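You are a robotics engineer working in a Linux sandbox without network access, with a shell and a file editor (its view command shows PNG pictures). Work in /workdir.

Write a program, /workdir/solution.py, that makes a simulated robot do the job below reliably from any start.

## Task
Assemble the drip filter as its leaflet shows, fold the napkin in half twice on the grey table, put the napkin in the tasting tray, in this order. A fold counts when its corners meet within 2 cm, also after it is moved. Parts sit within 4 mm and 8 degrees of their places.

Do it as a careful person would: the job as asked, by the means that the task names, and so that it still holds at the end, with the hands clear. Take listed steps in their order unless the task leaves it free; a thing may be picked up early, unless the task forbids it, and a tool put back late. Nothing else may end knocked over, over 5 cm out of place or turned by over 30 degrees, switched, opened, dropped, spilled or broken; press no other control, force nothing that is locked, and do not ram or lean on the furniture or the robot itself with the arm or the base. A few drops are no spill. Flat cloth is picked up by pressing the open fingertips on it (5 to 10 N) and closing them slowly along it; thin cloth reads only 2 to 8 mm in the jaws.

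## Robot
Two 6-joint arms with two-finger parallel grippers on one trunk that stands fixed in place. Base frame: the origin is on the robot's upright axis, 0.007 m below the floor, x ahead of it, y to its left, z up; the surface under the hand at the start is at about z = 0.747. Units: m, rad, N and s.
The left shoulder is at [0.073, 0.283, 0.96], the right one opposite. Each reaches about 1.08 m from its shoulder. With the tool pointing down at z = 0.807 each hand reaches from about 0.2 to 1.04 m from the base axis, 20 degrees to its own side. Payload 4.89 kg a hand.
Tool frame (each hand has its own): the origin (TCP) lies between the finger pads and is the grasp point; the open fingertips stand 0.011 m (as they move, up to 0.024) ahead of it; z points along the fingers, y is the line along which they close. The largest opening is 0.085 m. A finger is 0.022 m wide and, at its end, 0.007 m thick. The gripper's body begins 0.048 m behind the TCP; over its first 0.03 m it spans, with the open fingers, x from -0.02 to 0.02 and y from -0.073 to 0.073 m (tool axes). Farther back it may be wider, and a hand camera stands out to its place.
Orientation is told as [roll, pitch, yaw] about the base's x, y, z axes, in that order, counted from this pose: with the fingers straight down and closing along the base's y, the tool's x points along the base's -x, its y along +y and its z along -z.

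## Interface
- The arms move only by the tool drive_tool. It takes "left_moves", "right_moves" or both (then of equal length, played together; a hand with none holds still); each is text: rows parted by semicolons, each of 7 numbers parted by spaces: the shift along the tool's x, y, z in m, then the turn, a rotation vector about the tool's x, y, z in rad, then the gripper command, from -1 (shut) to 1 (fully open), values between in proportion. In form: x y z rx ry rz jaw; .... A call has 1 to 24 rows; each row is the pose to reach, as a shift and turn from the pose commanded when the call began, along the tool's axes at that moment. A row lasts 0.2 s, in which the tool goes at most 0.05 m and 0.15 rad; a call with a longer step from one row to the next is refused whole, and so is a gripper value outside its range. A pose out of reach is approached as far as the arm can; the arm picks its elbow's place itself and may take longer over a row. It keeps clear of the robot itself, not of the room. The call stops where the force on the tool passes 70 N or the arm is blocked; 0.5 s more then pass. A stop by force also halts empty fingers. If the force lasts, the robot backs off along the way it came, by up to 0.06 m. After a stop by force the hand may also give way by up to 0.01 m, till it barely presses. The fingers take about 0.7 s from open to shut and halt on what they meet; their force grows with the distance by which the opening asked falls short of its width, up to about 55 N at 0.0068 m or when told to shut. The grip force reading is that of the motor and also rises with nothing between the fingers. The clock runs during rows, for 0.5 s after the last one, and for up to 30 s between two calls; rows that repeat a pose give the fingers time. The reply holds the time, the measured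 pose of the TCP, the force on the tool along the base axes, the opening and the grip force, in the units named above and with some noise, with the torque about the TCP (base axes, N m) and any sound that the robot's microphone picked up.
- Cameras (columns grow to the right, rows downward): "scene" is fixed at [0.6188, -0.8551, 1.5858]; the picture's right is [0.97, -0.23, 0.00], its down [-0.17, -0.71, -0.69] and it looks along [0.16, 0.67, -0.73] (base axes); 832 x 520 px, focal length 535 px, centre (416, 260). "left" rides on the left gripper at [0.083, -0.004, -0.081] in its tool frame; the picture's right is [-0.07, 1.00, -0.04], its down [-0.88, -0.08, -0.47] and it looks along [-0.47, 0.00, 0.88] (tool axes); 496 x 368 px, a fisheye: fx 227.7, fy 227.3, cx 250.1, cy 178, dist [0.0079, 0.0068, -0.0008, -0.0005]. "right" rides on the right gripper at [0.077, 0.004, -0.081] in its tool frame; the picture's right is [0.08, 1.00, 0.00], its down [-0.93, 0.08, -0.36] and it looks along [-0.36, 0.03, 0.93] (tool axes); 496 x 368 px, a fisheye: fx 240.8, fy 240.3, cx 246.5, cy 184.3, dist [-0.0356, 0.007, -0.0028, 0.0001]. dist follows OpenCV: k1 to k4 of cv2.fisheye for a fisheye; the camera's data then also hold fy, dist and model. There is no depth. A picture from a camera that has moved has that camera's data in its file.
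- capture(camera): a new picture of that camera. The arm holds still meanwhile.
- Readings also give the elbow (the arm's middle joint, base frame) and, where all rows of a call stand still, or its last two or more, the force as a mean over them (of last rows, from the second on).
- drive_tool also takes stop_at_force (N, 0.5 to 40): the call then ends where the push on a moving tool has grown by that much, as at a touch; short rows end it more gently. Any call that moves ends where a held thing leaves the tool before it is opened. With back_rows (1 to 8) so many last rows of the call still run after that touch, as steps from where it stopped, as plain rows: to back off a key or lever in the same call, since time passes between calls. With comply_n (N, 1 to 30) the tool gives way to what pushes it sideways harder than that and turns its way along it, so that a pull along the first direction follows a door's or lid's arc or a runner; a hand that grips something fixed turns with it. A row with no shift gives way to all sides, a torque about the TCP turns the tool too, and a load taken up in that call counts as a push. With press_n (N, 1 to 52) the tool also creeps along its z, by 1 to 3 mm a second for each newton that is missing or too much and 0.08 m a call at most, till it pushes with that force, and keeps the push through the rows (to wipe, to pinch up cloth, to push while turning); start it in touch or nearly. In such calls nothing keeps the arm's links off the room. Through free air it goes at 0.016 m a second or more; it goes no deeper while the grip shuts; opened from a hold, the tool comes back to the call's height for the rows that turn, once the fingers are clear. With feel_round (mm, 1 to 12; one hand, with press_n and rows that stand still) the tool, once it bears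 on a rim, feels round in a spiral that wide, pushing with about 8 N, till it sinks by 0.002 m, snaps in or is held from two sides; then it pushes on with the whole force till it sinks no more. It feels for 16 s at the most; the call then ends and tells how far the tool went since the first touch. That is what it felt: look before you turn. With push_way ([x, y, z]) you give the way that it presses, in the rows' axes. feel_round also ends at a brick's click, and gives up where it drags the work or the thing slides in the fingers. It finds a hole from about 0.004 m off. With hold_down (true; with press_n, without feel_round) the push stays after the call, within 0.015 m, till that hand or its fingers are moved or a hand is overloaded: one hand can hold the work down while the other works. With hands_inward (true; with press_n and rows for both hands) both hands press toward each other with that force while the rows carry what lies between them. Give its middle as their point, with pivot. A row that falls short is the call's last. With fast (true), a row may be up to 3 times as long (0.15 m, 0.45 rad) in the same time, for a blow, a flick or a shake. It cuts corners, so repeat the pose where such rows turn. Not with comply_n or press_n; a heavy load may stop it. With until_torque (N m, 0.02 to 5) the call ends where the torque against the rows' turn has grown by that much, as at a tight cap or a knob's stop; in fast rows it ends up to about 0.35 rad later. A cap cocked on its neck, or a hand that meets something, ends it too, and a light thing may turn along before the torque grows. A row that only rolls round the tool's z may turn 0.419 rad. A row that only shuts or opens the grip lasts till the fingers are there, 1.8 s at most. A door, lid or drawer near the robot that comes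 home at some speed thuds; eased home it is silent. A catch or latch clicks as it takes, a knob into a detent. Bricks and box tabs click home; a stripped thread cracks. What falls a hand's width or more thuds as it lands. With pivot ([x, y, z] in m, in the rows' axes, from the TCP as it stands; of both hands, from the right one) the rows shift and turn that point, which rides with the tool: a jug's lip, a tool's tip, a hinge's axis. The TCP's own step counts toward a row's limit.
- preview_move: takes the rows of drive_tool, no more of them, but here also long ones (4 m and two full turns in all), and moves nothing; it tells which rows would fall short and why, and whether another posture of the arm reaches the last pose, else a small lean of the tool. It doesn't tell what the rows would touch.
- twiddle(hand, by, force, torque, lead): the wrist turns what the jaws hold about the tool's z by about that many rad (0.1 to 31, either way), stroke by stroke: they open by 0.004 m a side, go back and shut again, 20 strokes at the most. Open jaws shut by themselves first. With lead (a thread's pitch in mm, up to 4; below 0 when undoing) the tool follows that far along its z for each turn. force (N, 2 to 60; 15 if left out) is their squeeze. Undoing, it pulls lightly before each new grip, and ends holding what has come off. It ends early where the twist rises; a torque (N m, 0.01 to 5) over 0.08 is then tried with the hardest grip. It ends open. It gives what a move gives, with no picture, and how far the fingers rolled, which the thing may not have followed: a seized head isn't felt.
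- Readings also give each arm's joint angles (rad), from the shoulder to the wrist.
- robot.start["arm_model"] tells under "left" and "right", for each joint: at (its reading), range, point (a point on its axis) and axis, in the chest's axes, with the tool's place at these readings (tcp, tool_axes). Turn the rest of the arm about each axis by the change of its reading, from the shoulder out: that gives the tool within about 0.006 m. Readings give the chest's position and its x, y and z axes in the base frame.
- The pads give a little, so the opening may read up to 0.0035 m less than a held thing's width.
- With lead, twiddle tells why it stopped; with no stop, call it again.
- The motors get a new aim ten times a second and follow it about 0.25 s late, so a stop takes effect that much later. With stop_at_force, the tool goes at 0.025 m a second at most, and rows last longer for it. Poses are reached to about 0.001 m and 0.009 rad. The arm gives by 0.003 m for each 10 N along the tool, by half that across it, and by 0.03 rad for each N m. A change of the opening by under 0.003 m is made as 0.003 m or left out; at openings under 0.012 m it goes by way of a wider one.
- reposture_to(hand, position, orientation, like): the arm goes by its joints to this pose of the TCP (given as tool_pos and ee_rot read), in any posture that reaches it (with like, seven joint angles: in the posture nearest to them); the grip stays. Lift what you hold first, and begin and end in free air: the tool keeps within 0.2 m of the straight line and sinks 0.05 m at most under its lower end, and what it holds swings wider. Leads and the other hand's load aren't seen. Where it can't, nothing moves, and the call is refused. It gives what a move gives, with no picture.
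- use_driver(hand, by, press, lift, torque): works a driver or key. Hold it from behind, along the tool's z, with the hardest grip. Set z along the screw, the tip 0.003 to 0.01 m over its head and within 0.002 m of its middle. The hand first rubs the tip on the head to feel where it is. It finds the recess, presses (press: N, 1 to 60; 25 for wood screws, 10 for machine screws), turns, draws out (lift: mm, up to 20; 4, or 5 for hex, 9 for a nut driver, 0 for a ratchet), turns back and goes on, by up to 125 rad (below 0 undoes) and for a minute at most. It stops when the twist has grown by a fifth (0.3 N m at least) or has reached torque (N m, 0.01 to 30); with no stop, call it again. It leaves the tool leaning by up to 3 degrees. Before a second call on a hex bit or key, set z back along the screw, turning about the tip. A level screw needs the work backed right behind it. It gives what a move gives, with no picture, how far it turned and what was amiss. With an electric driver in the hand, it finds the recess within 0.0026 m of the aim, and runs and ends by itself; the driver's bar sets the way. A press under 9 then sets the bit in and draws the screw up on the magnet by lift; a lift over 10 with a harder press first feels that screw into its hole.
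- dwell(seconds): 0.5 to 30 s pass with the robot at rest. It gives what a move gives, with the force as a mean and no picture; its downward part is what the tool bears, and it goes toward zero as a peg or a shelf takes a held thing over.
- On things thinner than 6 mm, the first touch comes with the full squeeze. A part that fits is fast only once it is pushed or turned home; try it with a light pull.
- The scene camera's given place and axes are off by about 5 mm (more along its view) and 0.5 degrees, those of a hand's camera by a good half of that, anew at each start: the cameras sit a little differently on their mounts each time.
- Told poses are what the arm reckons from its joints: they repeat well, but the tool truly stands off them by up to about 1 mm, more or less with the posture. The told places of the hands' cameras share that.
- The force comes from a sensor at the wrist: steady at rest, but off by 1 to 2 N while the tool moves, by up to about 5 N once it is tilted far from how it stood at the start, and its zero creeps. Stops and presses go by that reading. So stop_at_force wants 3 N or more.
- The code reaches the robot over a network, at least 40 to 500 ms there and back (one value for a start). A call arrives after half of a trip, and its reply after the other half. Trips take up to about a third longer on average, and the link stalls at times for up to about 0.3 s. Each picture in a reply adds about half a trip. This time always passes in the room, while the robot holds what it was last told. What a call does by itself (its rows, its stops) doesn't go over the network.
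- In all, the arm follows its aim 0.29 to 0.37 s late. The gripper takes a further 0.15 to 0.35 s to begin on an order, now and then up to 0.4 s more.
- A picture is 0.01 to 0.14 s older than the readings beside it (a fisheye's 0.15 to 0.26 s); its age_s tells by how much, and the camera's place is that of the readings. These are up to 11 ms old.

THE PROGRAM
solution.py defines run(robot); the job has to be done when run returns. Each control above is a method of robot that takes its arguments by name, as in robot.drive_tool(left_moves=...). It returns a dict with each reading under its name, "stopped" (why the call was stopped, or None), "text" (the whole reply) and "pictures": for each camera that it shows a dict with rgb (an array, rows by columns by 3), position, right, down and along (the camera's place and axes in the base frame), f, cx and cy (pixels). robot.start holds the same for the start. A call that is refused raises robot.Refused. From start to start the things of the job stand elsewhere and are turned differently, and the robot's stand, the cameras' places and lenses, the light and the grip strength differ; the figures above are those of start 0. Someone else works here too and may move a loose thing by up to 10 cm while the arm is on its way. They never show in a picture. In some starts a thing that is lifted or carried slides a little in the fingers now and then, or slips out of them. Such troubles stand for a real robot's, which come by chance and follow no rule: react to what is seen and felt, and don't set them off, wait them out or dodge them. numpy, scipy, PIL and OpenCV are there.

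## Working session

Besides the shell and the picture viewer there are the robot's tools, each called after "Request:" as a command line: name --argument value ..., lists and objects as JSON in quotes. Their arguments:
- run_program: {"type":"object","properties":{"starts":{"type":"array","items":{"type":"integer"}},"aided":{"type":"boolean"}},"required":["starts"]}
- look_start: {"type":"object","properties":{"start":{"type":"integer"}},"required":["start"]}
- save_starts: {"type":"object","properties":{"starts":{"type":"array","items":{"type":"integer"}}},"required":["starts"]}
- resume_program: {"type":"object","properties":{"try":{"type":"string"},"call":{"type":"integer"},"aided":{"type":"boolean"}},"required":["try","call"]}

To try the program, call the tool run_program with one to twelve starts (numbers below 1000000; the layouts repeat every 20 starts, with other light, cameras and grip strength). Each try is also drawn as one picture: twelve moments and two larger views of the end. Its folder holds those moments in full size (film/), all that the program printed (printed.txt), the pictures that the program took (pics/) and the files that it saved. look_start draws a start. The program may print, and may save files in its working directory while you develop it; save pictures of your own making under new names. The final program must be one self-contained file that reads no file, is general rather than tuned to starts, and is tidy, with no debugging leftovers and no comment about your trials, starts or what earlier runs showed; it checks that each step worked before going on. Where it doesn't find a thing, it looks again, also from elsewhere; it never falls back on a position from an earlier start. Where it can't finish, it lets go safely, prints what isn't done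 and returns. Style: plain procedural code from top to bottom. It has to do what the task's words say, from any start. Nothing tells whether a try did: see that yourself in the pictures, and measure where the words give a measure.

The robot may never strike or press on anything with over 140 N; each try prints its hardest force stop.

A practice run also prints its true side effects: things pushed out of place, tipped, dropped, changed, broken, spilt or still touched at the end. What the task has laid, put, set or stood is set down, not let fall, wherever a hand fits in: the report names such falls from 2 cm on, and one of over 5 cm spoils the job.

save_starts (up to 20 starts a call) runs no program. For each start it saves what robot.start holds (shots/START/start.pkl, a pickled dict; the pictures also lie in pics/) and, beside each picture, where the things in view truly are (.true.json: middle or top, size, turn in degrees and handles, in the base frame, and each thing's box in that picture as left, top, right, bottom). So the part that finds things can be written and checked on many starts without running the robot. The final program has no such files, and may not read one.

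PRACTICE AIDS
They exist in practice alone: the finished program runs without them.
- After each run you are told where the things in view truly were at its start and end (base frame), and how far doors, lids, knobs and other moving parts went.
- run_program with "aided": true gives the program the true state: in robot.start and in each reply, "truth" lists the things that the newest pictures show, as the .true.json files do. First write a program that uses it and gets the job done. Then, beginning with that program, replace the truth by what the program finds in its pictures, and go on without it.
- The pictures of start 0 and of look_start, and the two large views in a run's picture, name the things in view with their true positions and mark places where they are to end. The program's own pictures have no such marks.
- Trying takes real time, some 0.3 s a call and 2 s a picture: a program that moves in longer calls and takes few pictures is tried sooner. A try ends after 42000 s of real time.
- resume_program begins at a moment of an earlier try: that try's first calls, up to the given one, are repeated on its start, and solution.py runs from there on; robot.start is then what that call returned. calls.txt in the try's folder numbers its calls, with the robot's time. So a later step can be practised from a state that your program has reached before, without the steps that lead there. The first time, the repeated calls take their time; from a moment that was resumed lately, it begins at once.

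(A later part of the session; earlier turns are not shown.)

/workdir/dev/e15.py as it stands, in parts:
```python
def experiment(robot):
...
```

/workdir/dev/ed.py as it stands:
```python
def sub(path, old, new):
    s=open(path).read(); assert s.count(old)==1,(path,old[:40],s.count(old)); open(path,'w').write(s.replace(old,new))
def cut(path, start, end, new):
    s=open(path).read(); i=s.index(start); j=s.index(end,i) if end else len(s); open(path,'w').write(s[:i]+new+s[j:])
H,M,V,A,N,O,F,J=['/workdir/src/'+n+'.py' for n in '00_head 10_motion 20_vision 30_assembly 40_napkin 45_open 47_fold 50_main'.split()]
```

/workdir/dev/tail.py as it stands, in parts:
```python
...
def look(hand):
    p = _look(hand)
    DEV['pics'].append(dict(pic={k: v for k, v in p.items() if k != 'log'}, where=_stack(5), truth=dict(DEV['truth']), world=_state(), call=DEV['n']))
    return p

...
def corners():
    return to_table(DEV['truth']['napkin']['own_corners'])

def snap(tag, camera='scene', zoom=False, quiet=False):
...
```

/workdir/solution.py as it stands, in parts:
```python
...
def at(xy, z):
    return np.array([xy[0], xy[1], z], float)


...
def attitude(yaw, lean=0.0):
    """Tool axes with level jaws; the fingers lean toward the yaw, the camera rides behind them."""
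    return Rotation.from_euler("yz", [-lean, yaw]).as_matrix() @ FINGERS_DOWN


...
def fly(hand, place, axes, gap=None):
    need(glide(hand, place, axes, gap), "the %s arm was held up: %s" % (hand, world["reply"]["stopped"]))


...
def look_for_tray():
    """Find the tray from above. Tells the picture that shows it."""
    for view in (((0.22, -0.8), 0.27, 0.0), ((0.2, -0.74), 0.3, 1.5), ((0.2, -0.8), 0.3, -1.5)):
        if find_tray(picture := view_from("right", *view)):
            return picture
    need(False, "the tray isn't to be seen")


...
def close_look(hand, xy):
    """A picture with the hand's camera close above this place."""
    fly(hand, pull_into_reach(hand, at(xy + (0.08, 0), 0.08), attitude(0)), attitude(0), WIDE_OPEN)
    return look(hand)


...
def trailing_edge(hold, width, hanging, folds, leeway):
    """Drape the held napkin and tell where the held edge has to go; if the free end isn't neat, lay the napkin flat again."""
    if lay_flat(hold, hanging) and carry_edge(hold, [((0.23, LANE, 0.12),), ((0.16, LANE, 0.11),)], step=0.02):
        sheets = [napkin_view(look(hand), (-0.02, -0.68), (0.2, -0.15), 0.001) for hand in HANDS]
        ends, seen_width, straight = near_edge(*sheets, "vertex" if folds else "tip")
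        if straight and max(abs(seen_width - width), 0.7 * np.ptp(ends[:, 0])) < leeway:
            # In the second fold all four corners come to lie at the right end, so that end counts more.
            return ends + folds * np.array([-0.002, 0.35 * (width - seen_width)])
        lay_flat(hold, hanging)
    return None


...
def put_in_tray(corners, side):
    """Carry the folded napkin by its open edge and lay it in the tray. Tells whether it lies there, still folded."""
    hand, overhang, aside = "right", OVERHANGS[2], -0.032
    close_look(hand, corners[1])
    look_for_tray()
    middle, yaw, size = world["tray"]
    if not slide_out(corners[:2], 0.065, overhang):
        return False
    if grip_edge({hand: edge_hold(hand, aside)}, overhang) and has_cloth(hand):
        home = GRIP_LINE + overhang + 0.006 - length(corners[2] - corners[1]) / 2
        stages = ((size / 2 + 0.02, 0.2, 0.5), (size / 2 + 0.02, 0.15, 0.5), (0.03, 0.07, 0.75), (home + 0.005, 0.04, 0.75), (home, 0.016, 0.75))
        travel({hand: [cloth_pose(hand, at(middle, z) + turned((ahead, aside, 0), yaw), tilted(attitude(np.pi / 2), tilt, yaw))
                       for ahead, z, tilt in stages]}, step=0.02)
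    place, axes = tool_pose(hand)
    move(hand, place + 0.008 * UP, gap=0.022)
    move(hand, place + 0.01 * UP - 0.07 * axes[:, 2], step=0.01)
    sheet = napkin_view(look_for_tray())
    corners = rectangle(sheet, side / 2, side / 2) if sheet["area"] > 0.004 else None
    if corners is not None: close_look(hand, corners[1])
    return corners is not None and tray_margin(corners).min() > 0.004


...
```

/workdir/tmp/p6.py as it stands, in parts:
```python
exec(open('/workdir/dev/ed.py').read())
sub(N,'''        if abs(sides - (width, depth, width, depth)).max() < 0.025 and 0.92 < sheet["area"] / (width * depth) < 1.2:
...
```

View /workdir/tmp/a.png

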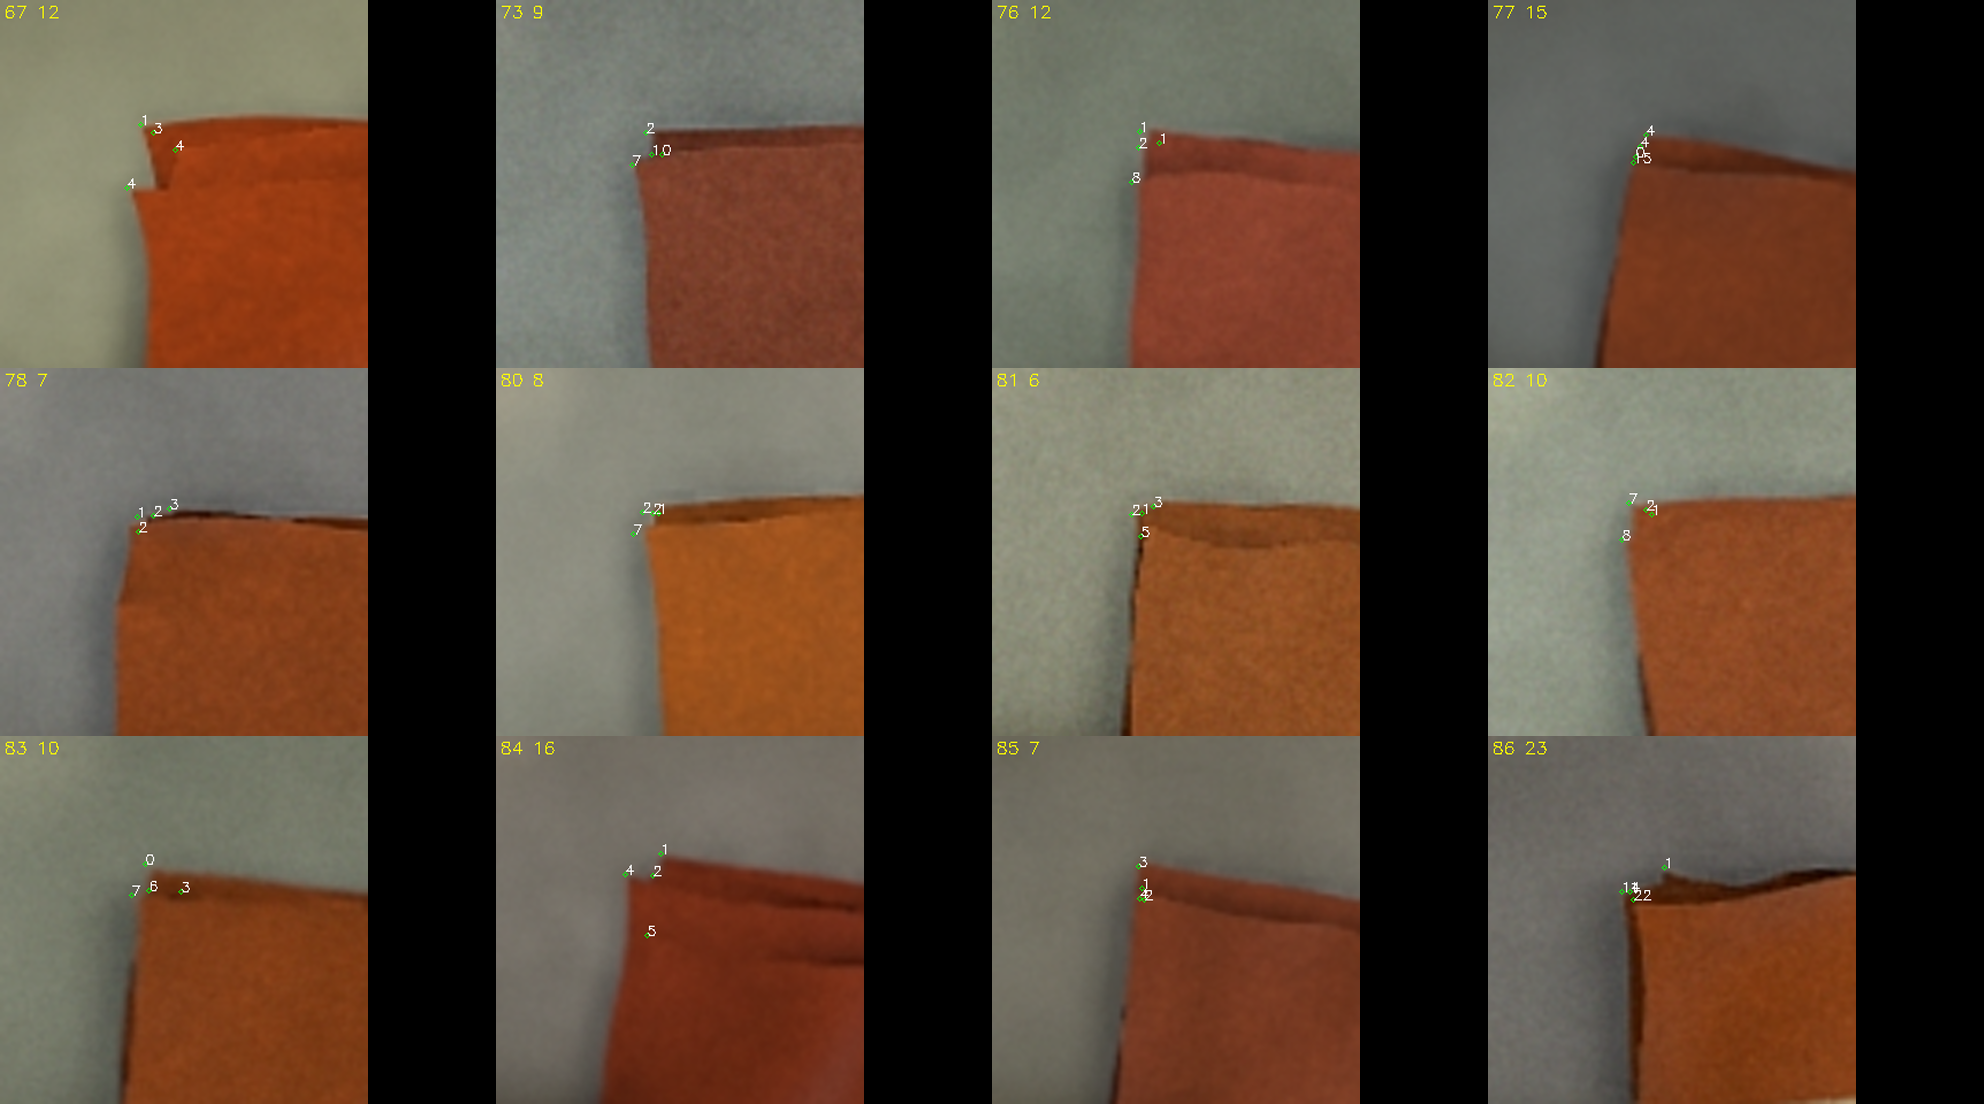

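```bash
cd /workdir && cat dev/ft.sh; bash dev/ft.sh 042_start86 fold_over3 put_in_tray0 | cut -c1-220 | tail -50
```

```text
# bash dev/ft.sh NNN_startK markA markB [grep] : compact trace between marks
sed -n "/MARK $2 /,/MARK $3 /p" /workdir/runs/$1/trace.txt | grep -v " pic \|fly<\|drop_cloth" | grep "${4:-.}" | sed 's/ F\[[^]]*\]//g; s/<[a-z_<]*//; s/  */ /g; s/0\.\([0-9][0-9][0-9]\)[0-9] /.\1 /g; s/0\././g; s/, /,/g; s/stopped in.*force on the tool changed.*/touch/; s/^\([0-9]*\) [0-9]*s/\1/' | cut -c1-220
MARK fold_over3 301 [[284,-533,12],[314,-209,1],[-20,-199,8],[-22,-522,-3]]
304 grip_edge L [-.027 -.216 .0094] g.060 R [-.027 -.503 .0091] g.060 C[[284,-533,12],[314,-209,1],[-20,-199,8],[-22,-522,-3]] 
305 grip_edge L [-.005 -.217 .0338] g.050 R [-.006 -.503 .0351] g.049 C[[284,-533,12],[314,-209,1],[-18,-199,17],[-20,-521,15]] 
306 grip_edge L [-.022 -.216 .0173] g.001 R [-.022 -.503 .0168] g.001 C[[284,-532,12],[312,-208,1],[-20,-200,16],[-22,-522,16]] 
 # shut [.0017,.0017]
307 grip_edge L [ .050 -.220 .2138] g.001 R [ .051 -.499 .2128] g.001 C[[231,-530,12],[257,-207,1],[51,-202,212],[52,-518,211]] 
308 carry_edge L [ .039 -.269 .3543] g.001 R [ .039 -.550 .3547] g.001 C[[43,-577,43],[-4,-263,17],[40,-252,352],[39,-569,353]] 
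309 carry_edge L [ .041 -.268 .0744] g.001 R [ .040 -.549 .0737] g.001 C[[0,-577,-221],[-8,-254,-246],[41,-251,73],[40,-569,72]] 
310 carry_edge L [ .342 -.270 .057 ] g.001 R [ .338 -.552 .0619] g.001 C[[59,-584,12],[40,-256,1],[343,-253,56],[338,-570,59]] 
311 carry_edge L [ .160 -.269 .1349] g.001 R [ .159 -.550 .1331] g.001 C[[59,-584,12],[40,-256,1],[161,-252,133],[159,-569,132]] 
 # edge .324 straight 1.000 own 1.00 .85 [ .04 -.2563] [ .059 -.5796] bulge .009 blunt .009
314 lay_edge_on L [ .044 -.276 .0279] g.001 R [ .060 -.558 .0287] g.001 C[[58,-583,14],[39,-256,1],[45,-259,28],[62,-576,28]] 
315 lay_edge_on L [ .018 -.278 .041 ] g.025 R [ .035 -.559 .0416] g.024 C[[58,-583,14],[39,-256,1],[39,-256,7],[55,-576,17]] 
 # sides [.328 .155 .327 .1615] of .163 .327 area .99
 # sides [.161 .328 .155 .3277] of .163 .327 area .99
324 feel_down R [ .127 -.418 .0123] g.085 C[[58,-583,14],[39,-256,1],[39,-256,7],[55,-576,17]] touch
325 slide R [ .183 -.359 .0119] g.085 C[[349,-425,16],[21,-449,1],[21,-448,7],[342,-428,16]] 
326 slide R [ .182 -.359 .0616] g.085 C[[348,-426,15],[21,-449,1],[22,-448,7],[343,-429,15]] 
 # edge .163 straight .999 own 1.00 1.00 [ .013 -.2854] [ .022 -.4482] bulge .003 blunt .001
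330 feel_down R [ .077 -.363 .0122] g.085 C[[348,-426,15],[22,-449,1],[22,-448,8],[343,-429,15]] touch
331 slide R [ .037 -.36 .0121] g.085 C[[307,-439,16],[-24,-442,-2],[-23,-441,7],[300,-440,17]] 
332 slide R [ .036 -.360 .061 ] g.085 C[[306,-439,16],[-23,-443,-4],[-23,-441,6],[299,-441,16]] 
MARK fold_over4 332 [[306,-439,16],[-23,-443,-4],[-23,-441,6],[299,-441,16]]
336 grip_edge L [-.034 -.299 .0055] g.061 R [-.031 -.421 .0053] g.060 C[[306,-439,16],[-23,-443,-4],[-23,-441,6],[299,-441,16]] 
337 grip_edge L [-.009 -.296 .034 ] g.050 R [-.005 -.421 .0343] g.050 C[[306,-439,16],[-19,-441,18],[-20,-440,20],[300,-441,16]] 
338 grip_edge L [-.024 -.293 .0185] g.002 R [-.022 -.421 .0179] g.002 C[[304,-439,16],[-20,-442,16],[-21,-441,18],[297,-440,16]] 
 # shut [.0027,.002]
339 grip_edge L [ .052 -.295 .2132] g.002 R [ .049 -.421 .2128] g.002 C[[241,-446,16],[50,-441,210],[50,-440,211],[236,-447,17]] 
340 carry_edge L [ .040 -.343 .3561] g.002 R [ .040 -.470 .3544] g.002 C[[1,-484,25],[39,-490,352],[41,-490,353],[16,-487,25]] 
341 carry_edge L [ .040 -.343 .076 ] g.002 R [ .040 -.470 .074 ] g.002 C[[-24,-480,-238],[40,-491,71],[41,-490,72],[-14,-490,-233]] 
342 carry_edge L [ .338 -.343 .0613] g.002 R [ .332 -.472 .062 ] g.002 C[[60,-495,2],[333,-492,58],[333,-491,59],[61,-504,1]] 
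343 carry_edge L [ .160 -.344 .1366] g.002 R [ .16 -.470 .1343] g.002 C[[60,-495,2],[160,-491,132],[160,-490,133],[61,-504,1]] 
 # edge .166 straight 1.000 own 1.00 1.00 [ .047 -.3414] [ .060 -.5071] bulge .002 blunt .004
346 lay_edge_on L [ .051 -.358 .0282] g.002 R [ .064 -.484 .0284] g.002 C[[60,-497,1],[67,-504,27],[66,-504,28],[62,-504,1]] 
347 lay_edge_on L [ .021 -.363 .0415] g.024 R [ .033 -.487 .0419] g.025 C[[57,-498,1],[62,-506,14],[63,-505,22],[62,-504,1]] 
 # sides [.163 .157 .165 .1589] of .163 .163 area 1.00
MARK put_in_tray0 355 [[57,-498,1],[62,-506,14],[63,-505,22],[62,-504,1]]
```

```bash
cd /workdir && cat > tmp/p7.py <<'EOF'
exec(open('/workdir/dev/ed.py').read())
import re,glob
sub(F,'np.array([-0.002, 0.35 * (width - seen_width)])','np.array([-0.004, 0.001 + 0.35 * (width - seen_width)])')
sub(F,'''    close_look(hand, corners[1])
    look_for_tray()
''','''    close_look(hand, corners[1])  #dev
    fly(hand, at(corners[1] + (0.129, 0.097), 0.06), attitude(-np.pi / 4)); look(hand)  #dev
    look_for_tray()
''')
sub(F,'''    if corners is not None: close_look(hand, corners[1])
''','')
for f in (A,N,O,F):
    out=[]
    for l in open(f).read().split('\n'):
        if (re.match(r'\s+print\(',l) or 'snap(' in l) and '#dev' not in l: l+='  #dev'
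        out.append(l)
    open(f,'w').write('\n'.join(out))
EOF
python3 tmp/p7.py && cat > build.sh <<'EOF'
#!/bin/bash
# ./build.sh [dev [experiment.py]] ; lines marked #dev are left out of the plain build
cd /workdir
if [ -n "$1" ]; then cat src/*.py dev/tail.py $2 > solution.py; else cat src/*.py | grep -v '#dev' > solution.py; fi
python3 -m py_compile solution.py
EOF
./build.sh && grep -n "print(" solution.py; ./build.sh dev && rm -rf dev/src_043 && cp -r src dev/src_043
```

```text
1545:        print("Giving up:", complaint)
1559:        print("Not done: the filter isn't assembled, and the napkin is neither folded nor in the tray.")
1561:        print("Not done: the napkin doesn't lie folded in the tray.")
```

Request:
run_program --starts '[87,88,89,90,91,92,93,94,95,96,97,98]' --aided true

```text
start 87: the program ran to its end; ended at 1057 s after 418 calls; force stops 0; side effects: none; picture: runs/043_start87/film.png
truly, at the start (base frame, m): coaster middle [0.887, 0.069, 0.749], turned -96.0 degrees; tasting glass middle [0.992, 0.064, 0.782], turned -115.0 degrees; filter plate middle [0.845, -0.058, 0.751], turned -69.0 degrees; filter cup middle [0.641, -0.002, 0.768], turned -54.0 degrees; filter press middle [0.789, 0.075, 0.763], turned -126.0 degrees; filter lid middle [0.67, 0.193, 0.757], turned -100.0 degrees; napkin middle [0.755, -0.27, 0.757], its own corners [[0.724, -0.227, 0.744], [0.793, -0.176, 0.744], [0.845, -0.302, 0.749], [0.653, -0.339, 0.744]], 35% lying open; grey table top [0.885, -0.265, 0.743], turned -100.0 degrees; tasting tray top [0.646, -0.56, 0.748], turned -99.0 degrees; tasting tray middle [0.646, -0.56, 0.756], turned -99.0 degrees; tower lid middle [0.76, 0.337, 0.757], turned -131.0 degrees;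 drip spreader middle [0.843, 0.328, 0.752], turned -81.0 degrees
truly, at the end (base frame, m): coaster middle [0.887, 0.15, 0.749], turned -137.0 degrees; tasting glass middle [0.887, 0.15, 0.788], turned -111.0 degrees; filter plate middle [0.888, 0.151, 0.829], turned -56.0 degrees; filter cup middle [0.888, 0.151, 0.853], turned -36.0 degrees; filter lid middle [0.888, 0.152, 0.886], turned -96.0 degrees; napkin middle [0.648, -0.57, 0.752], its own corners [[0.554, -0.623, 0.753], [0.548, -0.619, 0.75], [0.55, -0.622, 0.749], [0.552, -0.622, 0.748]], 25% lying open; grey table top [0.885, -0.265, 0.743], turned -100.0 degrees; tasting tray top [0.646, -0.56, 0.748], turned -99.0 degrees; tasting tray middle [0.646, -0.56, 0.756], turned -99.0 degrees; water vessel middle [0.735, 0.454, 0.778], turned -80.0 degrees; knurled dome nut middle [0.755, 0.594, 0.754], turned -67.0 degrees; knurled dome nut middle [0.774, 0.546, 0.754], turned -90.0 degrees

start 88: the program ran to its end; ended at 932 s after 390 calls; force stops 0; side effects: none; picture: runs/043_start88/film.png
truly, at the start (base frame, m): coaster middle [0.87, -0.084, 0.737], turned -170.0 degrees; tasting glass middle [0.897, 0.194, 0.771], turned 92.0 degrees; filter plate middle [0.758, 0.037, 0.739], turned 176.0 degrees; filter cup middle [0.624, -0.071, 0.757], turned -123.0 degrees; filter press middle [0.622, 0.123, 0.751], turned 31.0 degrees; filter lid middle [0.748, 0.16, 0.745], turned 164.0 degrees; napkin middle [0.846, -0.248, 0.745], its own corners [[0.805, -0.215, 0.731], [0.923, -0.154, 0.732], [0.969, -0.21, 0.744], [0.789, -0.362, 0.731]], 36% lying open; grey table top [0.915, -0.223, 0.731], turned -93.0 degrees; tasting tray top [0.747, -0.554, 0.736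], turned -90.0 degrees; tasting tray middle [0.747, -0.554, 0.744], turned -90.0 degrees; tower lid middle [0.641, 0.379, 0.745], turned -107.0 degrees
truly, at the end (base frame, m): 
Giving up: the plate won't go into its place

start 89: the program ran to its end; ended at 1080 s after 449 calls; force stops 0; side effects: none; picture: runs/043_start89/film.png
truly, at the start (base frame, m): coaster middle [0.875, -0.255, 0.751], turned -77.0 degrees; tasting glass middle [0.711, -0.055, 0.786], turned -39.0 degrees; filter plate middle [0.736, 0.079, 0.753], turned 61.0 degrees; filter cup middle [1.019, -0.054, 0.771], turned 35.0 degrees; filter press middle [0.87, 0.056, 0.765], turned -28.0 degrees; filter lid middle [0.906, -0.072, 0.759], turned 73.0 degrees; napkin middle [0.789, -0.362, 0.762], its own corners [[0.765, -0.308, 0.745], [0.816, -0.262, 0.76], [0.824, -0.298, 0.767], [0.719, -0.485, 0.745]], 28% lying open; grey table top [0.893, -0.369, 0.744], turned -103.0 degrees; tasting tray top [0.673, -0.663, 0.749], turned -103.0 degrees; tasting tray middle [0.673, -0.663, 0.758], turned -103.0 degrees; tower lid middle [0.761, 0.205, 0.758], turned -77.0 degrees
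truly, at the end (base frame, m): coaster middle [0.854, 0.055, 0.751], turned -46.0 degrees; tasting glass middle [0.855, 0.055, 0.792], turned -27.0 degrees; filter plate middle [0.856, 0.055, 0.836], turned 63.0 degrees; filter cup middle [0.856, 0.054, 0.862], turned 49.0 degrees; filter lid middle [0.856, 0.054, 0.897], turned 82.0 degrees; napkin middle [0.668, -0.672, 0.753], its own corners [[0.572, -0.718, 0.751], [0.573, -0.722, 0.75], [0.571, -0.723, 0.749], [0.572, -0.721, 0.752]], 25% lying open; grey table top [0.893, -0.369, 0.744], turned -103.0 degrees; tasting tray top [0.673, -0.663, 0.749], turned -103.0 degrees; tasting tray middle [0.673, -0.663, 0.758], turned -103.0 degrees; knurled dome nut middle [0.786, 0.518, 0.755], turned -112.0 degrees; knurled dome nut middle [0.779, 0.402, 0.755], turned -162.0 degrees

start 90: the program ran to its end; ended at 2045 s after 718 calls; force stops 0; side effects: none; picture: runs/043_start90/film.png
truly, at the start (base frame, m): coaster middle [0.771, 0.063, 0.755], turned -40.0 degrees; tasting glass middle [0.64, 0.079, 0.789], turned -64.0 degrees; filter plate middle [0.96, -0.075, 0.757], turned -54.0 degrees; filter cup middle [0.844, 0.242, 0.774], turned 42.0 degrees; filter press middle [0.634, 0.21, 0.769], turned -128.0 degrees; filter lid middle [0.863, 0.057, 0.762], turned 76.0 degrees; napkin middle [0.824, -0.182, 0.765], its own corners [[0.791, -0.15, 0.748], [0.853, -0.09, 0.748], [0.942, -0.176, 0.748], [0.756, -0.311, 0.748]], 32% lying open; grey table top [0.914, -0.171, 0.748], turned -92.0 degrees; tasting tray top [0.752, -0.501, 0.753], turned -92.0 degrees; tasting tray middle [0.752, -0.501, 0.761], turned -92.0 degrees; tower lid middle [0.71, 0.371, 0.762],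 turned -121.0 degrees
truly, at the end (base frame, m): coaster middle [0.869, 0.227, 0.755], turned -50.0 degrees; tasting glass middle [0.869, 0.227, 0.795], turned -47.0 degrees; filter plate middle [0.87, 0.227, 0.838], turned -59.0 degrees; filter cup middle [0.87, 0.227, 0.864], turned 41.0 degrees; filter lid middle [0.87, 0.228, 0.899], turned 88.0 degrees; napkin middle [0.745, -0.51, 0.757], its own corners [[0.661, -0.579, 0.762], [0.664, -0.58, 0.753], [0.66, -0.58, 0.759], [0.661, -0.573, 0.764]], 26% lying open; grey table top [0.914, -0.171, 0.748], turned -92.0 degrees; tasting tray top [0.752, -0.501, 0.753], turned -92.0 degrees; water vessel middle [0.711, 0.529, 0.783], turned -112.0 degrees; tower lid middle [0.71, 0.371, 0.762], turned -121.0 degrees; tasting tray middle [0.752, -0.501, 0.761], turned -92.0 degrees; tower pillar middle [0.769, 0.597, 0.779], turned -37.0 degrees

start 91: the program ran to its end; ended at 2389 s after 904 calls; force stops 1, the hardest at 73 N; side effects: none; picture: runs/043_start91/film.png
truly, at the start (base frame, m): coaster middle [0.768, 0.064, 0.745], turned -161.0 degrees; tasting glass middle [0.99, 0.015, 0.779], turned 51.0 degrees; filter plate middle [0.74, 0.241, 0.748], turned -29.0 degrees; filter cup middle [0.689, 0.339, 0.765], turned 165.0 degrees; filter press middle [0.945, 0.263, 0.76], turned -156.0 degrees; filter lid middle [0.623, 0.19, 0.753], turned -141.0 degrees; napkin middle [0.804, -0.148, 0.755], its own corners [[0.773, -0.103, 0.739], [0.775, -0.062, 0.762], [0.919, -0.159, 0.739], [0.74, -0.248, 0.739]], 33% lying open; grey table top [0.955, -0.055, 0.739], turned -79.0 degrees; tasting tray top [0.863, -0.426, 0.744], turned -67.0 degrees; tower lid middle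 [0.563, 0.443, 0.753], turned -86.0 degrees; coffee cylinder middle [0.775, 0.445, 0.768], turned -81.0 degrees; drip spreader middle [0.708, 0.497, 0.748], turned -37.0 degrees; water vessel middle [0.621, 0.543, 0.774], turned -102.0 degrees; tasting tray middle [0.863, -0.426, 0.754], turned -67.0 degrees; ceramic filter middle [0.724, 0.576, 0.777], turned -39.0 degrees
truly, at the end (base frame, m): coaster middle [0.82, 0.336, 0.745], turned -176.0 degrees; tasting glass middle [0.821, 0.335, 0.786], turned 67.0 degrees; filter plate middle [0.821, 0.335, 0.829], turned -20.0 degrees; filter cup middle [0.821, 0.335, 0.855], turned -147.0 degrees; filter lid middle [0.82, 0.335, 0.889], turned -124.0 degrees; napkin middle [0.869, -0.43, 0.749], its own corners [[0.809, -0.521, 0.751], [0.812, -0.522, 0.75], [0.809, -0.522, 0.745], [0.81, -0.52, 0.746]], 24% lying open; grey table top [0.955, -0.055, 0.739], turned -79.0 degrees; tasting tray top [0.863, -0.426, 0.744], turned -67.0 degrees; tower lid middle [0.563, 0.443, 0.753], turned -86.0 degrees; water vessel middle [0.621, 0.543, 0.774], turned -102.0 degrees; knurled dome nut middle [0.51, 0.603, 0.75], turned -107.0 degrees; tower pillar middle [0.634, 0.628, 0.769], turned -56.0 degrees; knurled dome nut middle [0.55, 0.685, 0.75], turned -109.0 degrees; tower pillar middle [0.581, 0.725, 0.769], turned -66.0 degrees; drip spreader middle [0.708, 0.497, 0.748], turned -37.0 degrees; ceramic filter middle [0.724, 0.576, 0.777], turned -39.0 degrees

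start 92: the program ran to its end; ended at 1742 s after 736 calls; force stops 0; side effects: none; picture: runs/043_start92/film.png
truly, at the start (base frame, m): coaster middle [0.901, 0.272, 0.75], turned 86.0 degrees; tasting glass middle [0.798, 0.341, 0.781], turned -106.0 degrees; filter plate middle [0.713, 0.214, 0.752], turned 85.0 degrees; filter cup middle [0.636, 0.328, 0.768], turned 109.0 degrees; filter press middle [0.618, 0.129, 0.763], turned -104.0 degrees; filter lid middle [0.835, 0.143, 0.757], turned 88.0 degrees; napkin middle [0.843, -0.033, 0.76], its own corners [[0.808, 0.007, 0.745], [0.862, 0.06, 0.76], [1.002, -0.012, 0.745], [0.811, -0.127, 0.745]], 36% lying open; grey table top [0.949, -0.017, 0.744], turned -84.0 degrees; tasting tray top [0.833, -0.365, 0.749], turned -84.0 degrees; tower lid middle [0.648, 0.471, 0.758], turned -123.0 degrees; tasting tray middle [0.833, -0.365, 0.758], turned -84.0 degrees
truly, at the end (base frame, m): coaster middle [0.849, 0.375, 0.75], turned 70.0 degrees; tasting glass middle [0.849, 0.374, 0.786], turned -102.0 degrees; filter plate middle [0.849, 0.374, 0.825], turned 100.0 degrees; filter cup middle [0.85, 0.373, 0.848], turned 116.0 degrees; filter lid middle [0.85, 0.373, 0.879], turned 103.0 degrees; napkin middle [0.835, -0.371, 0.753], its own corners [[0.763, -0.449, 0.755], [0.76, -0.451, 0.758], [0.764, -0.451, 0.75], [0.763, -0.455, 0.751]], 26% lying open; grey table top [0.949, -0.017, 0.744], turned -84.0 degrees; tasting tray top [0.833, -0.365, 0.749], turned -84.0 degrees; tower lid middle [0.648, 0.471, 0.758], turned -123.0 degrees

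start 93: the program ran to its end; ended at 1152 s after 488 calls; force stops 0; side effects: none; picture: runs/043_start93/film.png
truly, at the start (base frame, m): coaster middle [0.932, 0.272, 0.749], turned -153.0 degrees; tasting glass middle [0.803, 0.236, 0.781], turned -20.0 degrees; filter plate middle [0.7, 0.205, 0.751], turned -18.0 degrees; filter cup middle [0.872, 0.363, 0.767], turned -135.0 degrees; filter press middle [0.903, 0.066, 0.762], turned -107.0 degrees; filter lid middle [0.729, 0.08, 0.756], turned 164.0 degrees; napkin middle [0.837, -0.096, 0.759], its own corners [[0.766, -0.083, 0.743], [0.81, 0.003, 0.749], [0.926, -0.009, 0.743], [0.82, -0.242, 0.743]], 35% lying open; grey table top [0.971, -0.068, 0.742], turned -83.0 degrees; tasting tray top [0.845, -0.427, 0.747], turned -89.0 degrees; tower lid middle [0.659, 0.511, 0.756], turned -122.0 degrees; drip spreader middle [0.757, 0.505, 0.751], turned -109.0 degrees; knurled dome nut middle [0.591, 0.601, 0.754], turned -29.0 degrees; water vessel middle [0.677, 0.6, 0.778], turned -70.0 degrees
truly, at the end (base frame, m): coaster middle [0.866, 0.319, 0.749], turned -175.0 degrees; tasting glass middle [0.866, 0.319, 0.786], turned -18.0 degrees; filter plate middle [0.867, 0.319, 0.827], turned -6.0 degrees; filter cup middle [0.867, 0.319, 0.851], turned -80.0 degrees; filter lid middle [0.867, 0.319, 0.883], turned -173.0 degrees; napkin middle [0.842, -0.431, 0.753], its own corners [[0.763, -0.51, 0.755], [0.77, -0.492, 0.754], [0.769, -0.508, 0.761], [0.764, -0.51, 0.755]], 26% lying open; grey table top [0.971, -0.068, 0.742], turned -83.0 degrees; tasting tray top [0.845, -0.427, 0.747], turned -89.0 degrees; tower lid middle [0.659, 0.511, 0.756], turned -122.0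 degrees; water vessel middle [0.677, 0.6, 0.778], turned -70.0 degrees; drip spreader middle [0.757, 0.505, 0.751], turned -109.0 degrees; ceramic filter middle [0.776, 0.574, 0.782], turned -81.0 degrees

start 94: the program ran to its end; ended at 1403 s after 590 calls; force stops 0; side effects: none; picture: runs/043_start94/film.png
truly, at the start (base frame, m): coaster middle [0.881, -0.226, 0.748], turned 138.0 degrees; tasting glass middle [0.76, -0.01, 0.782], turned -103.0 degrees; filter plate middle [0.742, -0.128, 0.75], turned 108.0 degrees; filter cup middle [0.915, -0.026, 0.767], turned 76.0 degrees; filter press middle [0.602, -0.132, 0.762], turned 73.0 degrees; filter lid middle [0.678, 0.054, 0.756], turned 57.0 degrees; napkin middle [0.778, -0.384, 0.757], its own corners [[0.754, -0.337, 0.742], [0.824, -0.303, 0.742], [0.926, -0.432, 0.742], [0.661, -0.466, 0.743]], 36% lying open; grey table top [0.874, -0.406, 0.741], turned -105.0 degrees; tasting tray top [0.624, -0.686, 0.746], turned -106.0 degrees; knurled dome nut middle [0.787, 0.472, 0.753], turned -94.0 degrees; knurled dome nut middle [0.809, 0.415, 0.753], turned -145.0 degrees; water vessel middle [0.789, 0.311, 0.777], turned -93.0 degrees; tower pillar middle [0.858, 0.442, 0.774], turned -71.0 degrees; tasting tray middle [0.624, -0.686, 0.756], turned -106.0 degrees; tower pillar middle [0.856, 0.345, 0.774], turned -91.0 degrees; tower pillar middle [0.92, 0.462, 0.774], turned -126.0 degrees
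truly, at the end (base frame, m): coaster middle [0.812, 0.024, 0.748], turned 137.0 degrees; tasting glass middle [0.813, 0.023, 0.788], turned -98.0 degrees; filter plate middle [0.814, 0.023, 0.831], turned 120.0 degrees; filter cup middle [0.815, 0.023, 0.856], turned 84.0 degrees; filter lid middle [0.816, 0.023, 0.891], turned 58.0 degrees; napkin middle [0.621, -0.689, 0.75], its own corners [[0.529, -0.746, 0.757], [0.521, -0.744, 0.749], [0.52, -0.739, 0.749], [0.524, -0.734, 0.747]], 26% lying open; grey table top [0.874, -0.406, 0.741], turned -105.0 degrees; tasting tray top [0.624, -0.686, 0.746], turned -106.0 degrees; tasting tray middle [0.624, -0.686, 0.756], turned -106.0 degrees; knurled dome nut middle [0.787, 0.472, 0.753], turned -94.0 degrees

start 95: the program ran to its end; ended at 886 s after 397 calls; force stops 0; side effects: none; picture: runs/043_start95/film.png
truly, at the start (base frame, m): coaster middle [0.943, -0.202, 0.746], turned -153.0 degrees; tasting glass middle [0.956, 0.063, 0.778], turned 146.0 degrees; filter plate middle [0.739, 0.052, 0.748], turned 89.0 degrees; filter cup middle [0.742, -0.25, 0.764], turned 37.0 degrees; filter press middle [0.906, -0.111, 0.759], turned -54.0 degrees; filter lid middle [0.82, -0.044, 0.754], turned -89.0 degrees; napkin middle [0.793, -0.384, 0.758], its own corners [[0.765, -0.339, 0.741], [0.889, -0.357, 0.742], [0.942, -0.401, 0.741], [0.692, -0.452, 0.741]], 29% lying open; grey table top [0.918, -0.354, 0.74], turned -96.0 degrees; tasting tray top [0.764, -0.675, 0.745], turned -96.0 degrees; tower lid middle [0.689, 0.188, 0.754], turned -54.0 degrees; tasting tray middle [0.764, -0.675, 0.755], turned -96.0 degrees
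truly, at the end (base frame, m): coaster middle [0.852, 0.051, 0.746], turned -138.0 degrees; tasting glass middle [0.852, 0.051, 0.783], turned 155.0 degrees; filter plate middle [0.853, 0.05, 0.823], turned 94.0 degrees; filter cup middle [0.852, 0.049, 0.847], turned 142.0 degrees; filter lid middle [0.853, 0.049, 0.878], turned -140.0 degrees; napkin middle [0.762, -0.677, 0.748], its own corners [[0.669, -0.74, 0.748], [0.675, -0.74, 0.749], [0.674, -0.739, 0.746], [0.672, -0.741, 0.747]], 26% lying open; grey table top [0.918, -0.354, 0.74], turned -96.0 degrees; tasting tray top [0.764, -0.675, 0.745], turned -96.0 degrees; knurled dome nut middle [0.697, 0.501, 0.751], turned -145.0 degrees; tower pillar middle [0.747, 0.483, 0.772], turned -73.0 degrees; knurled dome nut middle [0.71, 0.374, 0.751], turned -81.0 degrees; tower pillar middle [0.758, 0.552, 0.772], turned -137.0 degrees

start 96: the program ran to its end; ended at 858 s after 364 calls; force stops 0; side effects: none; picture: runs/043_start96/film.png
truly, at the start (base frame, m): coaster middle [0.922, -0.225, 0.744], turned -29.0 degrees; tasting glass middle [0.921, -0.086, 0.775], turned -28.0 degrees; filter plate middle [0.812, -0.003, 0.746], turned -39.0 degrees; filter cup middle [0.988, -0.152, 0.762], turned 72.0 degrees; filter press middle [0.768, -0.121, 0.757], turned -18.0 degrees; filter lid middle [0.72, 0.011, 0.751], turned 161.0 degrees; napkin middle [0.796, -0.433, 0.752], its own corners [[0.784, -0.375, 0.739], [0.847, -0.347, 0.744], [0.869, -0.529, 0.739], [0.671, -0.472, 0.739]], 35% lying open; grey table top [0.869, -0.397, 0.738], turned -104.0 degrees; tasting tray top [0.66, -0.696, 0.743], turned -102.0 degrees; tower lid middle [0.736, 0.25, 0.752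], turned -49.0 degrees; drip spreader middle [0.868, 0.197, 0.747], turned -108.0 degrees; water vessel middle [0.826, 0.298, 0.774], turned -115.0 degrees; coffee cylinder middle [0.955, 0.108, 0.764], turned -107.0 degrees; tasting tray middle [0.66, -0.696, 0.751], turned -102.0 degrees; knurled dome nut middle [0.777, 0.379, 0.749], turned -130.0 degrees; tower pillar middle [0.876, 0.355, 0.766], turned -116.0 degrees
truly, at the end (base frame, m): coaster middle [0.846, 0.034, 0.744], turned -39.0 degrees; tasting glass middle [0.847, 0.033, 0.781], turned -13.0 degrees; filter plate middle [0.847, 0.033, 0.82], turned -35.0 degrees; filter cup middle [0.847, 0.033, 0.843], turned 93.0 degrees; filter lid middle [0.846, 0.033, 0.875], turned 168.0 degrees; napkin middle [0.661, -0.708, 0.746], its own corners [[0.563, -0.761, 0.747], [0.568, -0.764, 0.752], [0.569, -0.763, 0.749], [0.559, -0.749, 0.745]], 26% lying open; grey table top [0.869, -0.397, 0.738], turned -104.0 degrees; tasting tray top [0.66, -0.696, 0.743], turned -102.0 degrees; tasting tray middle [0.66, -0.696, 0.751], turned -102.0 degrees

start 97: the program ran to its end; ended at 1115 s after 429 calls; force stops 0; side effects: none; picture: runs/043_start97/film.png
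truly, at the start (base frame, m): coaster middle [0.651, 0.15, 0.753], turned -174.0 degrees; tasting glass middle [0.959, 0.023, 0.788], turned 73.0 degrees; filter plate middle [0.709, 0.251, 0.756], turned -118.0 degrees; filter cup middle [0.767, -0.026, 0.773], turned 8.0 degrees; filter press middle [0.85, 0.168, 0.768], turned -30.0 degrees; filter lid middle [0.67, -0.002, 0.761], turned 70.0 degrees; napkin middle [0.765, -0.22, 0.762], its own corners [[0.713, -0.196, 0.747], [0.765, -0.122, 0.747], [0.912, -0.216, 0.747], [0.707, -0.351, 0.75]], 38% lying open; grey table top [0.904, -0.205, 0.747], turned -95.0 degrees; tasting tray top [0.664, -0.512, 0.751], turned -95.0 degrees; tower lid middle [0.663, 0.388, 0.761], turned -77.0 degrees; water vessel middle [0.723, 0.456, 0.783], turned -67.0 degrees; tasting tray middle [0.664, -0.512, 0.76], turned -95.0 degrees
truly, at the end (base frame, m): coaster middle [0.877, 0.199, 0.753], turned -163.0 degrees; tasting glass middle [0.877, 0.199, 0.794], turned 82.0 degrees; filter plate middle [0.877, 0.199, 0.837], turned -118.0 degrees; filter cup middle [0.877, 0.2, 0.863], turned 26.0 degrees; filter lid middle [0.877, 0.2, 0.898], turned 90.0 degrees; napkin middle [0.664, -0.516, 0.755], its own corners [[0.584, -0.591, 0.767], [0.574, -0.585, 0.754], [0.573, -0.585, 0.753], [0.576, -0.581, 0.752]], 27% lying open; grey table top [0.904, -0.205, 0.747], turned -95.0 degrees; tasting tray top [0.664, -0.512, 0.751], turned -95.0 degrees; tasting tray middle [0.664, -0.512, 0.76], turned -95.0 degrees; tower lid middle [0.663, 0.388, 0.761], turned -77.0 degrees; water vessel middle [0.723, 0.456, 0.783], turned -67.0 degrees; tower pillar middle [0.751, 0.559, 0.775], turned -147.0 degrees; tower pillar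 middle [0.796, 0.549, 0.775], turned -112.0 degrees

start 98: the program ran to its end; ended at 1050 s after 441 calls; force stops 0; side effects: none; picture: runs/043_start98/film.png
truly, at the start (base frame, m): coaster middle [0.788, -0.119, 0.752], turned 169.0 degrees; tasting glass middle [0.993, 0.135, 0.784], turned -41.0 degrees; filter plate middle [0.701, 0.132, 0.754], turned -167.0 degrees; filter cup middle [0.998, -0.025, 0.77], turned -16.0 degrees; filter press middle [0.746, 0.05, 0.765], turned 132.0 degrees; filter lid middle [0.822, 0.01, 0.759], turned 105.0 degrees; napkin middle [0.814, -0.275, 0.762], its own corners [[0.794, -0.242, 0.746], [0.853, -0.191, 0.746], [0.919, -0.271, 0.763], [0.727, -0.361, 0.746]], 25% lying open; grey table top [0.939, -0.269, 0.745], turned -94.0 degrees; tasting tray top [0.759, -0.6, 0.75], turned -103.0 degrees; tasting tray middle [0.759, -0.6, 0.758], turned -103.0 degrees; tower lid middle [0.693, 0.28, 0.759], turned -123.0 degrees
truly, at the end (base frame, m): coaster middle [0.867, 0.138, 0.752], turned 163.0 degrees; tasting glass middle [0.867, 0.137, 0.79], turned -43.0 degrees; filter plate middle [0.868, 0.136, 0.831], turned -161.0 degrees; filter cup middle [0.868, 0.137, 0.855], turned 3.0 degrees; filter lid middle [0.869, 0.137, 0.888], turned 114.0 degrees; napkin middle [0.756, -0.61, 0.756], its own corners [[0.658, -0.66, 0.753], [0.658, -0.655, 0.753], [0.657, -0.657, 0.75], [0.665, -0.66, 0.754]], 24% lying open; grey table top [0.939, -0.269, 0.745], turned -94.0 degrees; tasting tray top [0.759, -0.6, 0.75], turned -103.0 degrees; knurled dome nut middle [0.697, 0.469, 0.756], turned -82.0 degrees; knurled dome nut middle [0.686, 0.569, 0.756], turned -59.0 degrees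; water vessel middle [0.767, 0.39, 0.786], turned -57.0 degrees; tower pillar middle [0.768, 0.573, 0.775], turned -98.0 degrees; tower lid middle [0.693, 0.28, 0.759], turned -123.0 degrees; tower pillar middle [0.798, 0.532, 0.775], turned -78.0 degrees; tasting tray middle [0.759, -0.6, 0.758], turned -103.0 degrees
```

```bash
cd /workdir && python3 dev/res.py 043 | sed 's/high\[\([^]]\{0,30\}\)[^]]*\]/high[\1]/' | cut -c1-260
```

```text
87 1057s LLLLFFFT lost[] search0 miss0 high[0.0 0.3 -0.0 0.2 0.3] cpu 33 | off 1 tilt 0 dz -0 0 0 0 0 0 | spread 8 tray [ 4. -9.]
88 932s  lost['plate'] search10 miss0 high[-0.0] cpu 63 | off 266 tilt 180 dz -1 0 -83 -90 -93 -136 | spread 247 tray [ 86. 310.] Giving up: the plate won't go into its place
89 1079s LLFFFFT lost[] search0 miss0 high[0.1 0.4 0.6 0.9 0.8] cpu 25 | off 1 tilt 0 dz -0 -0 0 1 1 0 | spread 5 tray [ -3. -10.]
90 2044s LLLFLFLFFLLLFFFFT lost['plate', 'lift_corners'] search0 miss0 high[0.2 0.8 0.9 1.1 1.4] cpu 47 | off 1 tilt 0 dz 0 0 0 1 1 2 | spread 13 tray [-7. -9.]
91 2389s LLFLLLFLLLLFFFFFLFFFFFFT lost['lift_corners'] search0 miss1 high[0.2 -0.5 -0.0 -0.1 0.3] cpu 55 | off 1 tilt 0 dz -1 0 -0 1 -0 0 | spread 6 tray [ 5. -5.]
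92 1742s LLLLLLLLLLLFLFLLFFT lost['lift_corners', 'lift_corners'] search0 miss0 high[0.1 -0.1 -0.2 0.1 0.0] cpu 68 | off 1 tilt 0 dz -1 -1 -1 -0 -0 -0 | spread 9 tray [ 1. -6.]
93 1152s LLLLLFFFT lost['lift_corners', 'carry_edge', 'lift_corners'] search1 miss0 high[-0.1 0.7 0.8 0.8 -2.4] cpu 43 | off 1 tilt 0 dz -0 -1 -0 0 1 1 | spread 19 tray [-3. -4.]
94 1403s LLLFLFFFFFT lost[] search1 miss0 high[0.1 0.6 1.1 1.4 1.4] cpu 36 | off 1 tilt 0 dz 0 0 1 1 1 2 | spread 16 tray [-2. -4.]
95 886s LLFFFT lost[] search0 miss0 high[0.3 0.9 -0.8 0.8 1.1] cpu 24 | off 2 tilt 0 dz 0 0 1 2 2 1 | spread 6 tray [-2. -2.]
96 858s LLFFT lost[] search0 miss0 high[-0.0 0.2 0.4 0.3 0.3] cpu 23 | off 1 tilt 0 dz -0 0 0 -0 1 0 | spread 19 tray [  4. -11.]
97 1115s LLLFFFFT lost[] search0 miss0 high[-0.1 0.7 0.7 1.3 1.2] cpu 28 | off 1 tilt 0 dz -1 -0 -0 0 1 1 | spread 20 tray [ 0. -4.]
98 1050s LLLLLFFT lost[] search0 miss0 high[-0.1 0.7 3.4 3.4 5.4 3.2 0.4 0] cpu 35 | off 1 tilt 0 dz -0 -1 -0 -1 1 -0 | spread 9 tray [ -2. -10.]
```

```bash
cd /workdir && grep -n "held thing" runs/043_start88/trace.txt | cut -c1-300; grep -n -B12 -A12 "held thing" runs/043_start88/trace.txt | cut -c1-200 | head -50; echo; grep -n -B6 -A4 "70 N\|passed\|blocked" runs/043_start91/trace.txt | cut -c1-330 | head -40
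```

```text
107:95 204s glide<bring:plate<stack L [ 0.2981 -0.0366  0.1427] g0.0000 F[-0.5, -0.5, 0.0]  stopped in row 13 (left hand): the held thing left the tool; the commanded pose is now the measured one
95-  # glass seen 0.3 0.53
96-85 188s glide<fly<bring L [ 0.1808 -0.2167  0.0675] g0.0607 F[-0.6, 0.0, 0.3]  
97-86 pic 18 left look<look<bring
98-  # plate seen 0.6 0.83
99-87 190s take:plate<bring:plate<stack L [ 0.181  -0.2165  0.0672] g0.0152 F[-0.4, -0.2, 0.5]  
100-88 191s take:plate<bring:plate<stack L [ 0.1991 -0.1802  0.0636] g0.0152 F[-0.6, -0.7, 0.3]  
101-89 194s feel_down<take:plate<bring L [ 0.1996 -0.1809  0.0375] g0.0152 F[0.2, -0.5, 0.3]  stopped in row 11 (left hand): the force on the tool changed by as much as was asked; the commanded pose n
102-90 196s take:plate<bring:plate<stack L [ 0.1989 -0.1813  0.0381] g0.0152 F[0.4, -0.3, 0.2]  
103-91 197s work_fingers<take:plate<bring L [ 0.1991 -0.1811  0.038 ] g0.0044 F[0.2, -0.3, 0.3]  
104-92 199s take:plate<bring:plate<stack L [ 0.1991 -0.1811  0.038 ] g0.0039 F[0.6, -0.1, 0.0]  
105-93 pic 19 left look<look<take
106-94 201s bring:plate<stack:plate<assemble L [ 0.1988 -0.1811  0.05  ] g0.0039 F[0.3, -0.4, -0.9]  
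107:95 204s glide<bring:plate<stack L [ 0.2981 -0.0366  0.1427] g0.0000 F[-0.5, -0.5, 0.0]  stopped in row 13 (left hand): the held thing left the tool; the commanded pose is now the measured one
108-96 205s let_go:plate<bring:plate<stack L [ 0.2987 -0.0365  0.1432] g0.0000 F[0.1, -0.9, -0.5]  
109-97 207s work_fingers<let_go:plate<bring L [ 0.2987 -0.0365  0.1432] g0.0156 F[-0.2, -0.6, -0.5]  
110-98 209s let_go:plate<bring:plate<stack L [ 0.2977 -0.0366  0.1735] g0.0156 F[0.2, -0.4, -0.8]  
111-99 210s let_go:plate<bring:plate<stack L [ 0.2978 -0.0366  0.1736] g0.0605 F[0.5, -0.6, -0.5]  
112-100 pic 20 left look<look<bring
113-  # plate seen 14.2 0.18
114-101 216s glide<fly<park L [-0.1367  0.2171  0.3291] g0.0844 F[0.1, -0.5, -0.6]  
115-102 220s glide<fly<view_from R [ 0.2701 -0.4996  0.1699] g0.0851 F[-0.1, -0.5, -0.1]  
116-103 pic 21 right look<look<view_from
117-104 225s glide<fly<view_from R [ 0.2967 -0.3076  0.1702] g0.0851 F[-0.3, -0.3, 0.1]  
118-105 pic 22 right look<look<view_from
119-106 229s glide<fly<view_from R [ 0.27   -0.2601  0.1703] g0.0851 F[1.0, 0.1, -1.8]  

459-377 958s feel_down<pinch<pinch_corner L [ 0.0808 -0.5627  0.0268] g0.0327 F[-0.7, 0.3, 0.0] C[[40, -269, 10], [366, -253, 6], [372, -542, 21], [63, -581, 8]] stopped in row 6 (left hand): the force on the tool changed by as much as was asked; the commanded pose now lies on the row's line, as far along as the tool got
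460-378 973s pinch<pinch_corner<<genexpr> L [ 0.0806 -0.5634  0.0271] g0.0015 F[0.4, 0.8, 7.6] C[[27, -287, 10], [356, -253, 6], [372, -542, 21], [63, -577, 11]] 
461-379 974s pinch<pinch_corner<<genexpr> L [ 0.0802 -0.5619  0.0409] g0.0015 F[-0.1, 0.7, -0.2] C[[28, -287, 10], [356, -253, 6], [372, -542, 21], [65, -579, 10]] 
462-  # left pinch [ 0.0873 -0.5624] 1.5
463-380 978s lift_corners<lay_out<wrapped L [ 0.048  -0.4643  0.2327] g0.0015 F[8.9, -2.6, -0.5] R [ 0.2949 -0.5645  0.2305] g0.0015 F[-8.8, 2.1, -0.4] C[[45, -347, 11], [362, -426, 6], [297, -547, 209], [30, -475, 212]] 
464-381 982s lift_corners<lay_out<wrapped L [ 0.0382 -0.3607  0.3099] g0.0015 F[23.8, -27.9, 0.1] R [ 0.1816 -0.562   0.3062] g0.0019 F[-24.7, 27.2, -0.4] C[[36, -318, 21], [221, -581, 4], [166, -563, 282], [27, -359, 272]] 
465:382 984s lift_corners<lay_out<wrapped L [ 0.0399 -0.3485  0.3222] g0.0015 F[9.3, -14.5, -0.6] R [ 0.1546 -0.5541  0.3171] g0.0019 F[-9.7, 14.0, -0.1] C[[49, -308, 25], [167, -547, 2], [141, -559, 294], [27, -346, 285]] stopped in row 5 (left hand): the force on the tool passed its limit at 73 N (the readings are from after t
466-383 988s carry_edge<lift_corners<lay_out L [ 0.0448 -0.2938  0.3566] g0.0015 F[11.0, -58.7, -2.0] R [ 0.0506 -0.524   0.3559] g0.0019 F[-10.8, 58.3, 1.5] C[[58, -282, 62], [90, -484, 66], [53, -533, 331], [33, -283, 320]] 
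467-384 989s carry_edge<lift_corners<lay_out L [ 0.0435 -0.2995  0.3567] g0.0015 F[3.1, -15.7, -0.8] R [ 0.0496 -0.5216  0.3566] g0.0019 F[-2.6, 14.8, -0.5] C[[52, -286, 56], [90, -477, 61], [53, -530, 331], [30, -287, 322]] stopped in row 1 (left hand): the force on the tool changed by as much as was asked; the commanded pose n
468-  # stretch 0.272 -> 0.219
469-385 992s carry_edge<drape<lay_out L [ 0.0405 -0.296   0.0767] g0.0015 F[1.0, -11.2, -1.4] R [ 0.0402 -0.5263  0.0767] g0.0019 F[-1.8, 10.2, -0.3] C[[-20, -311, -204], [-23, -483, -182], [43, -529, 50], [27, -291, 36]] 
```

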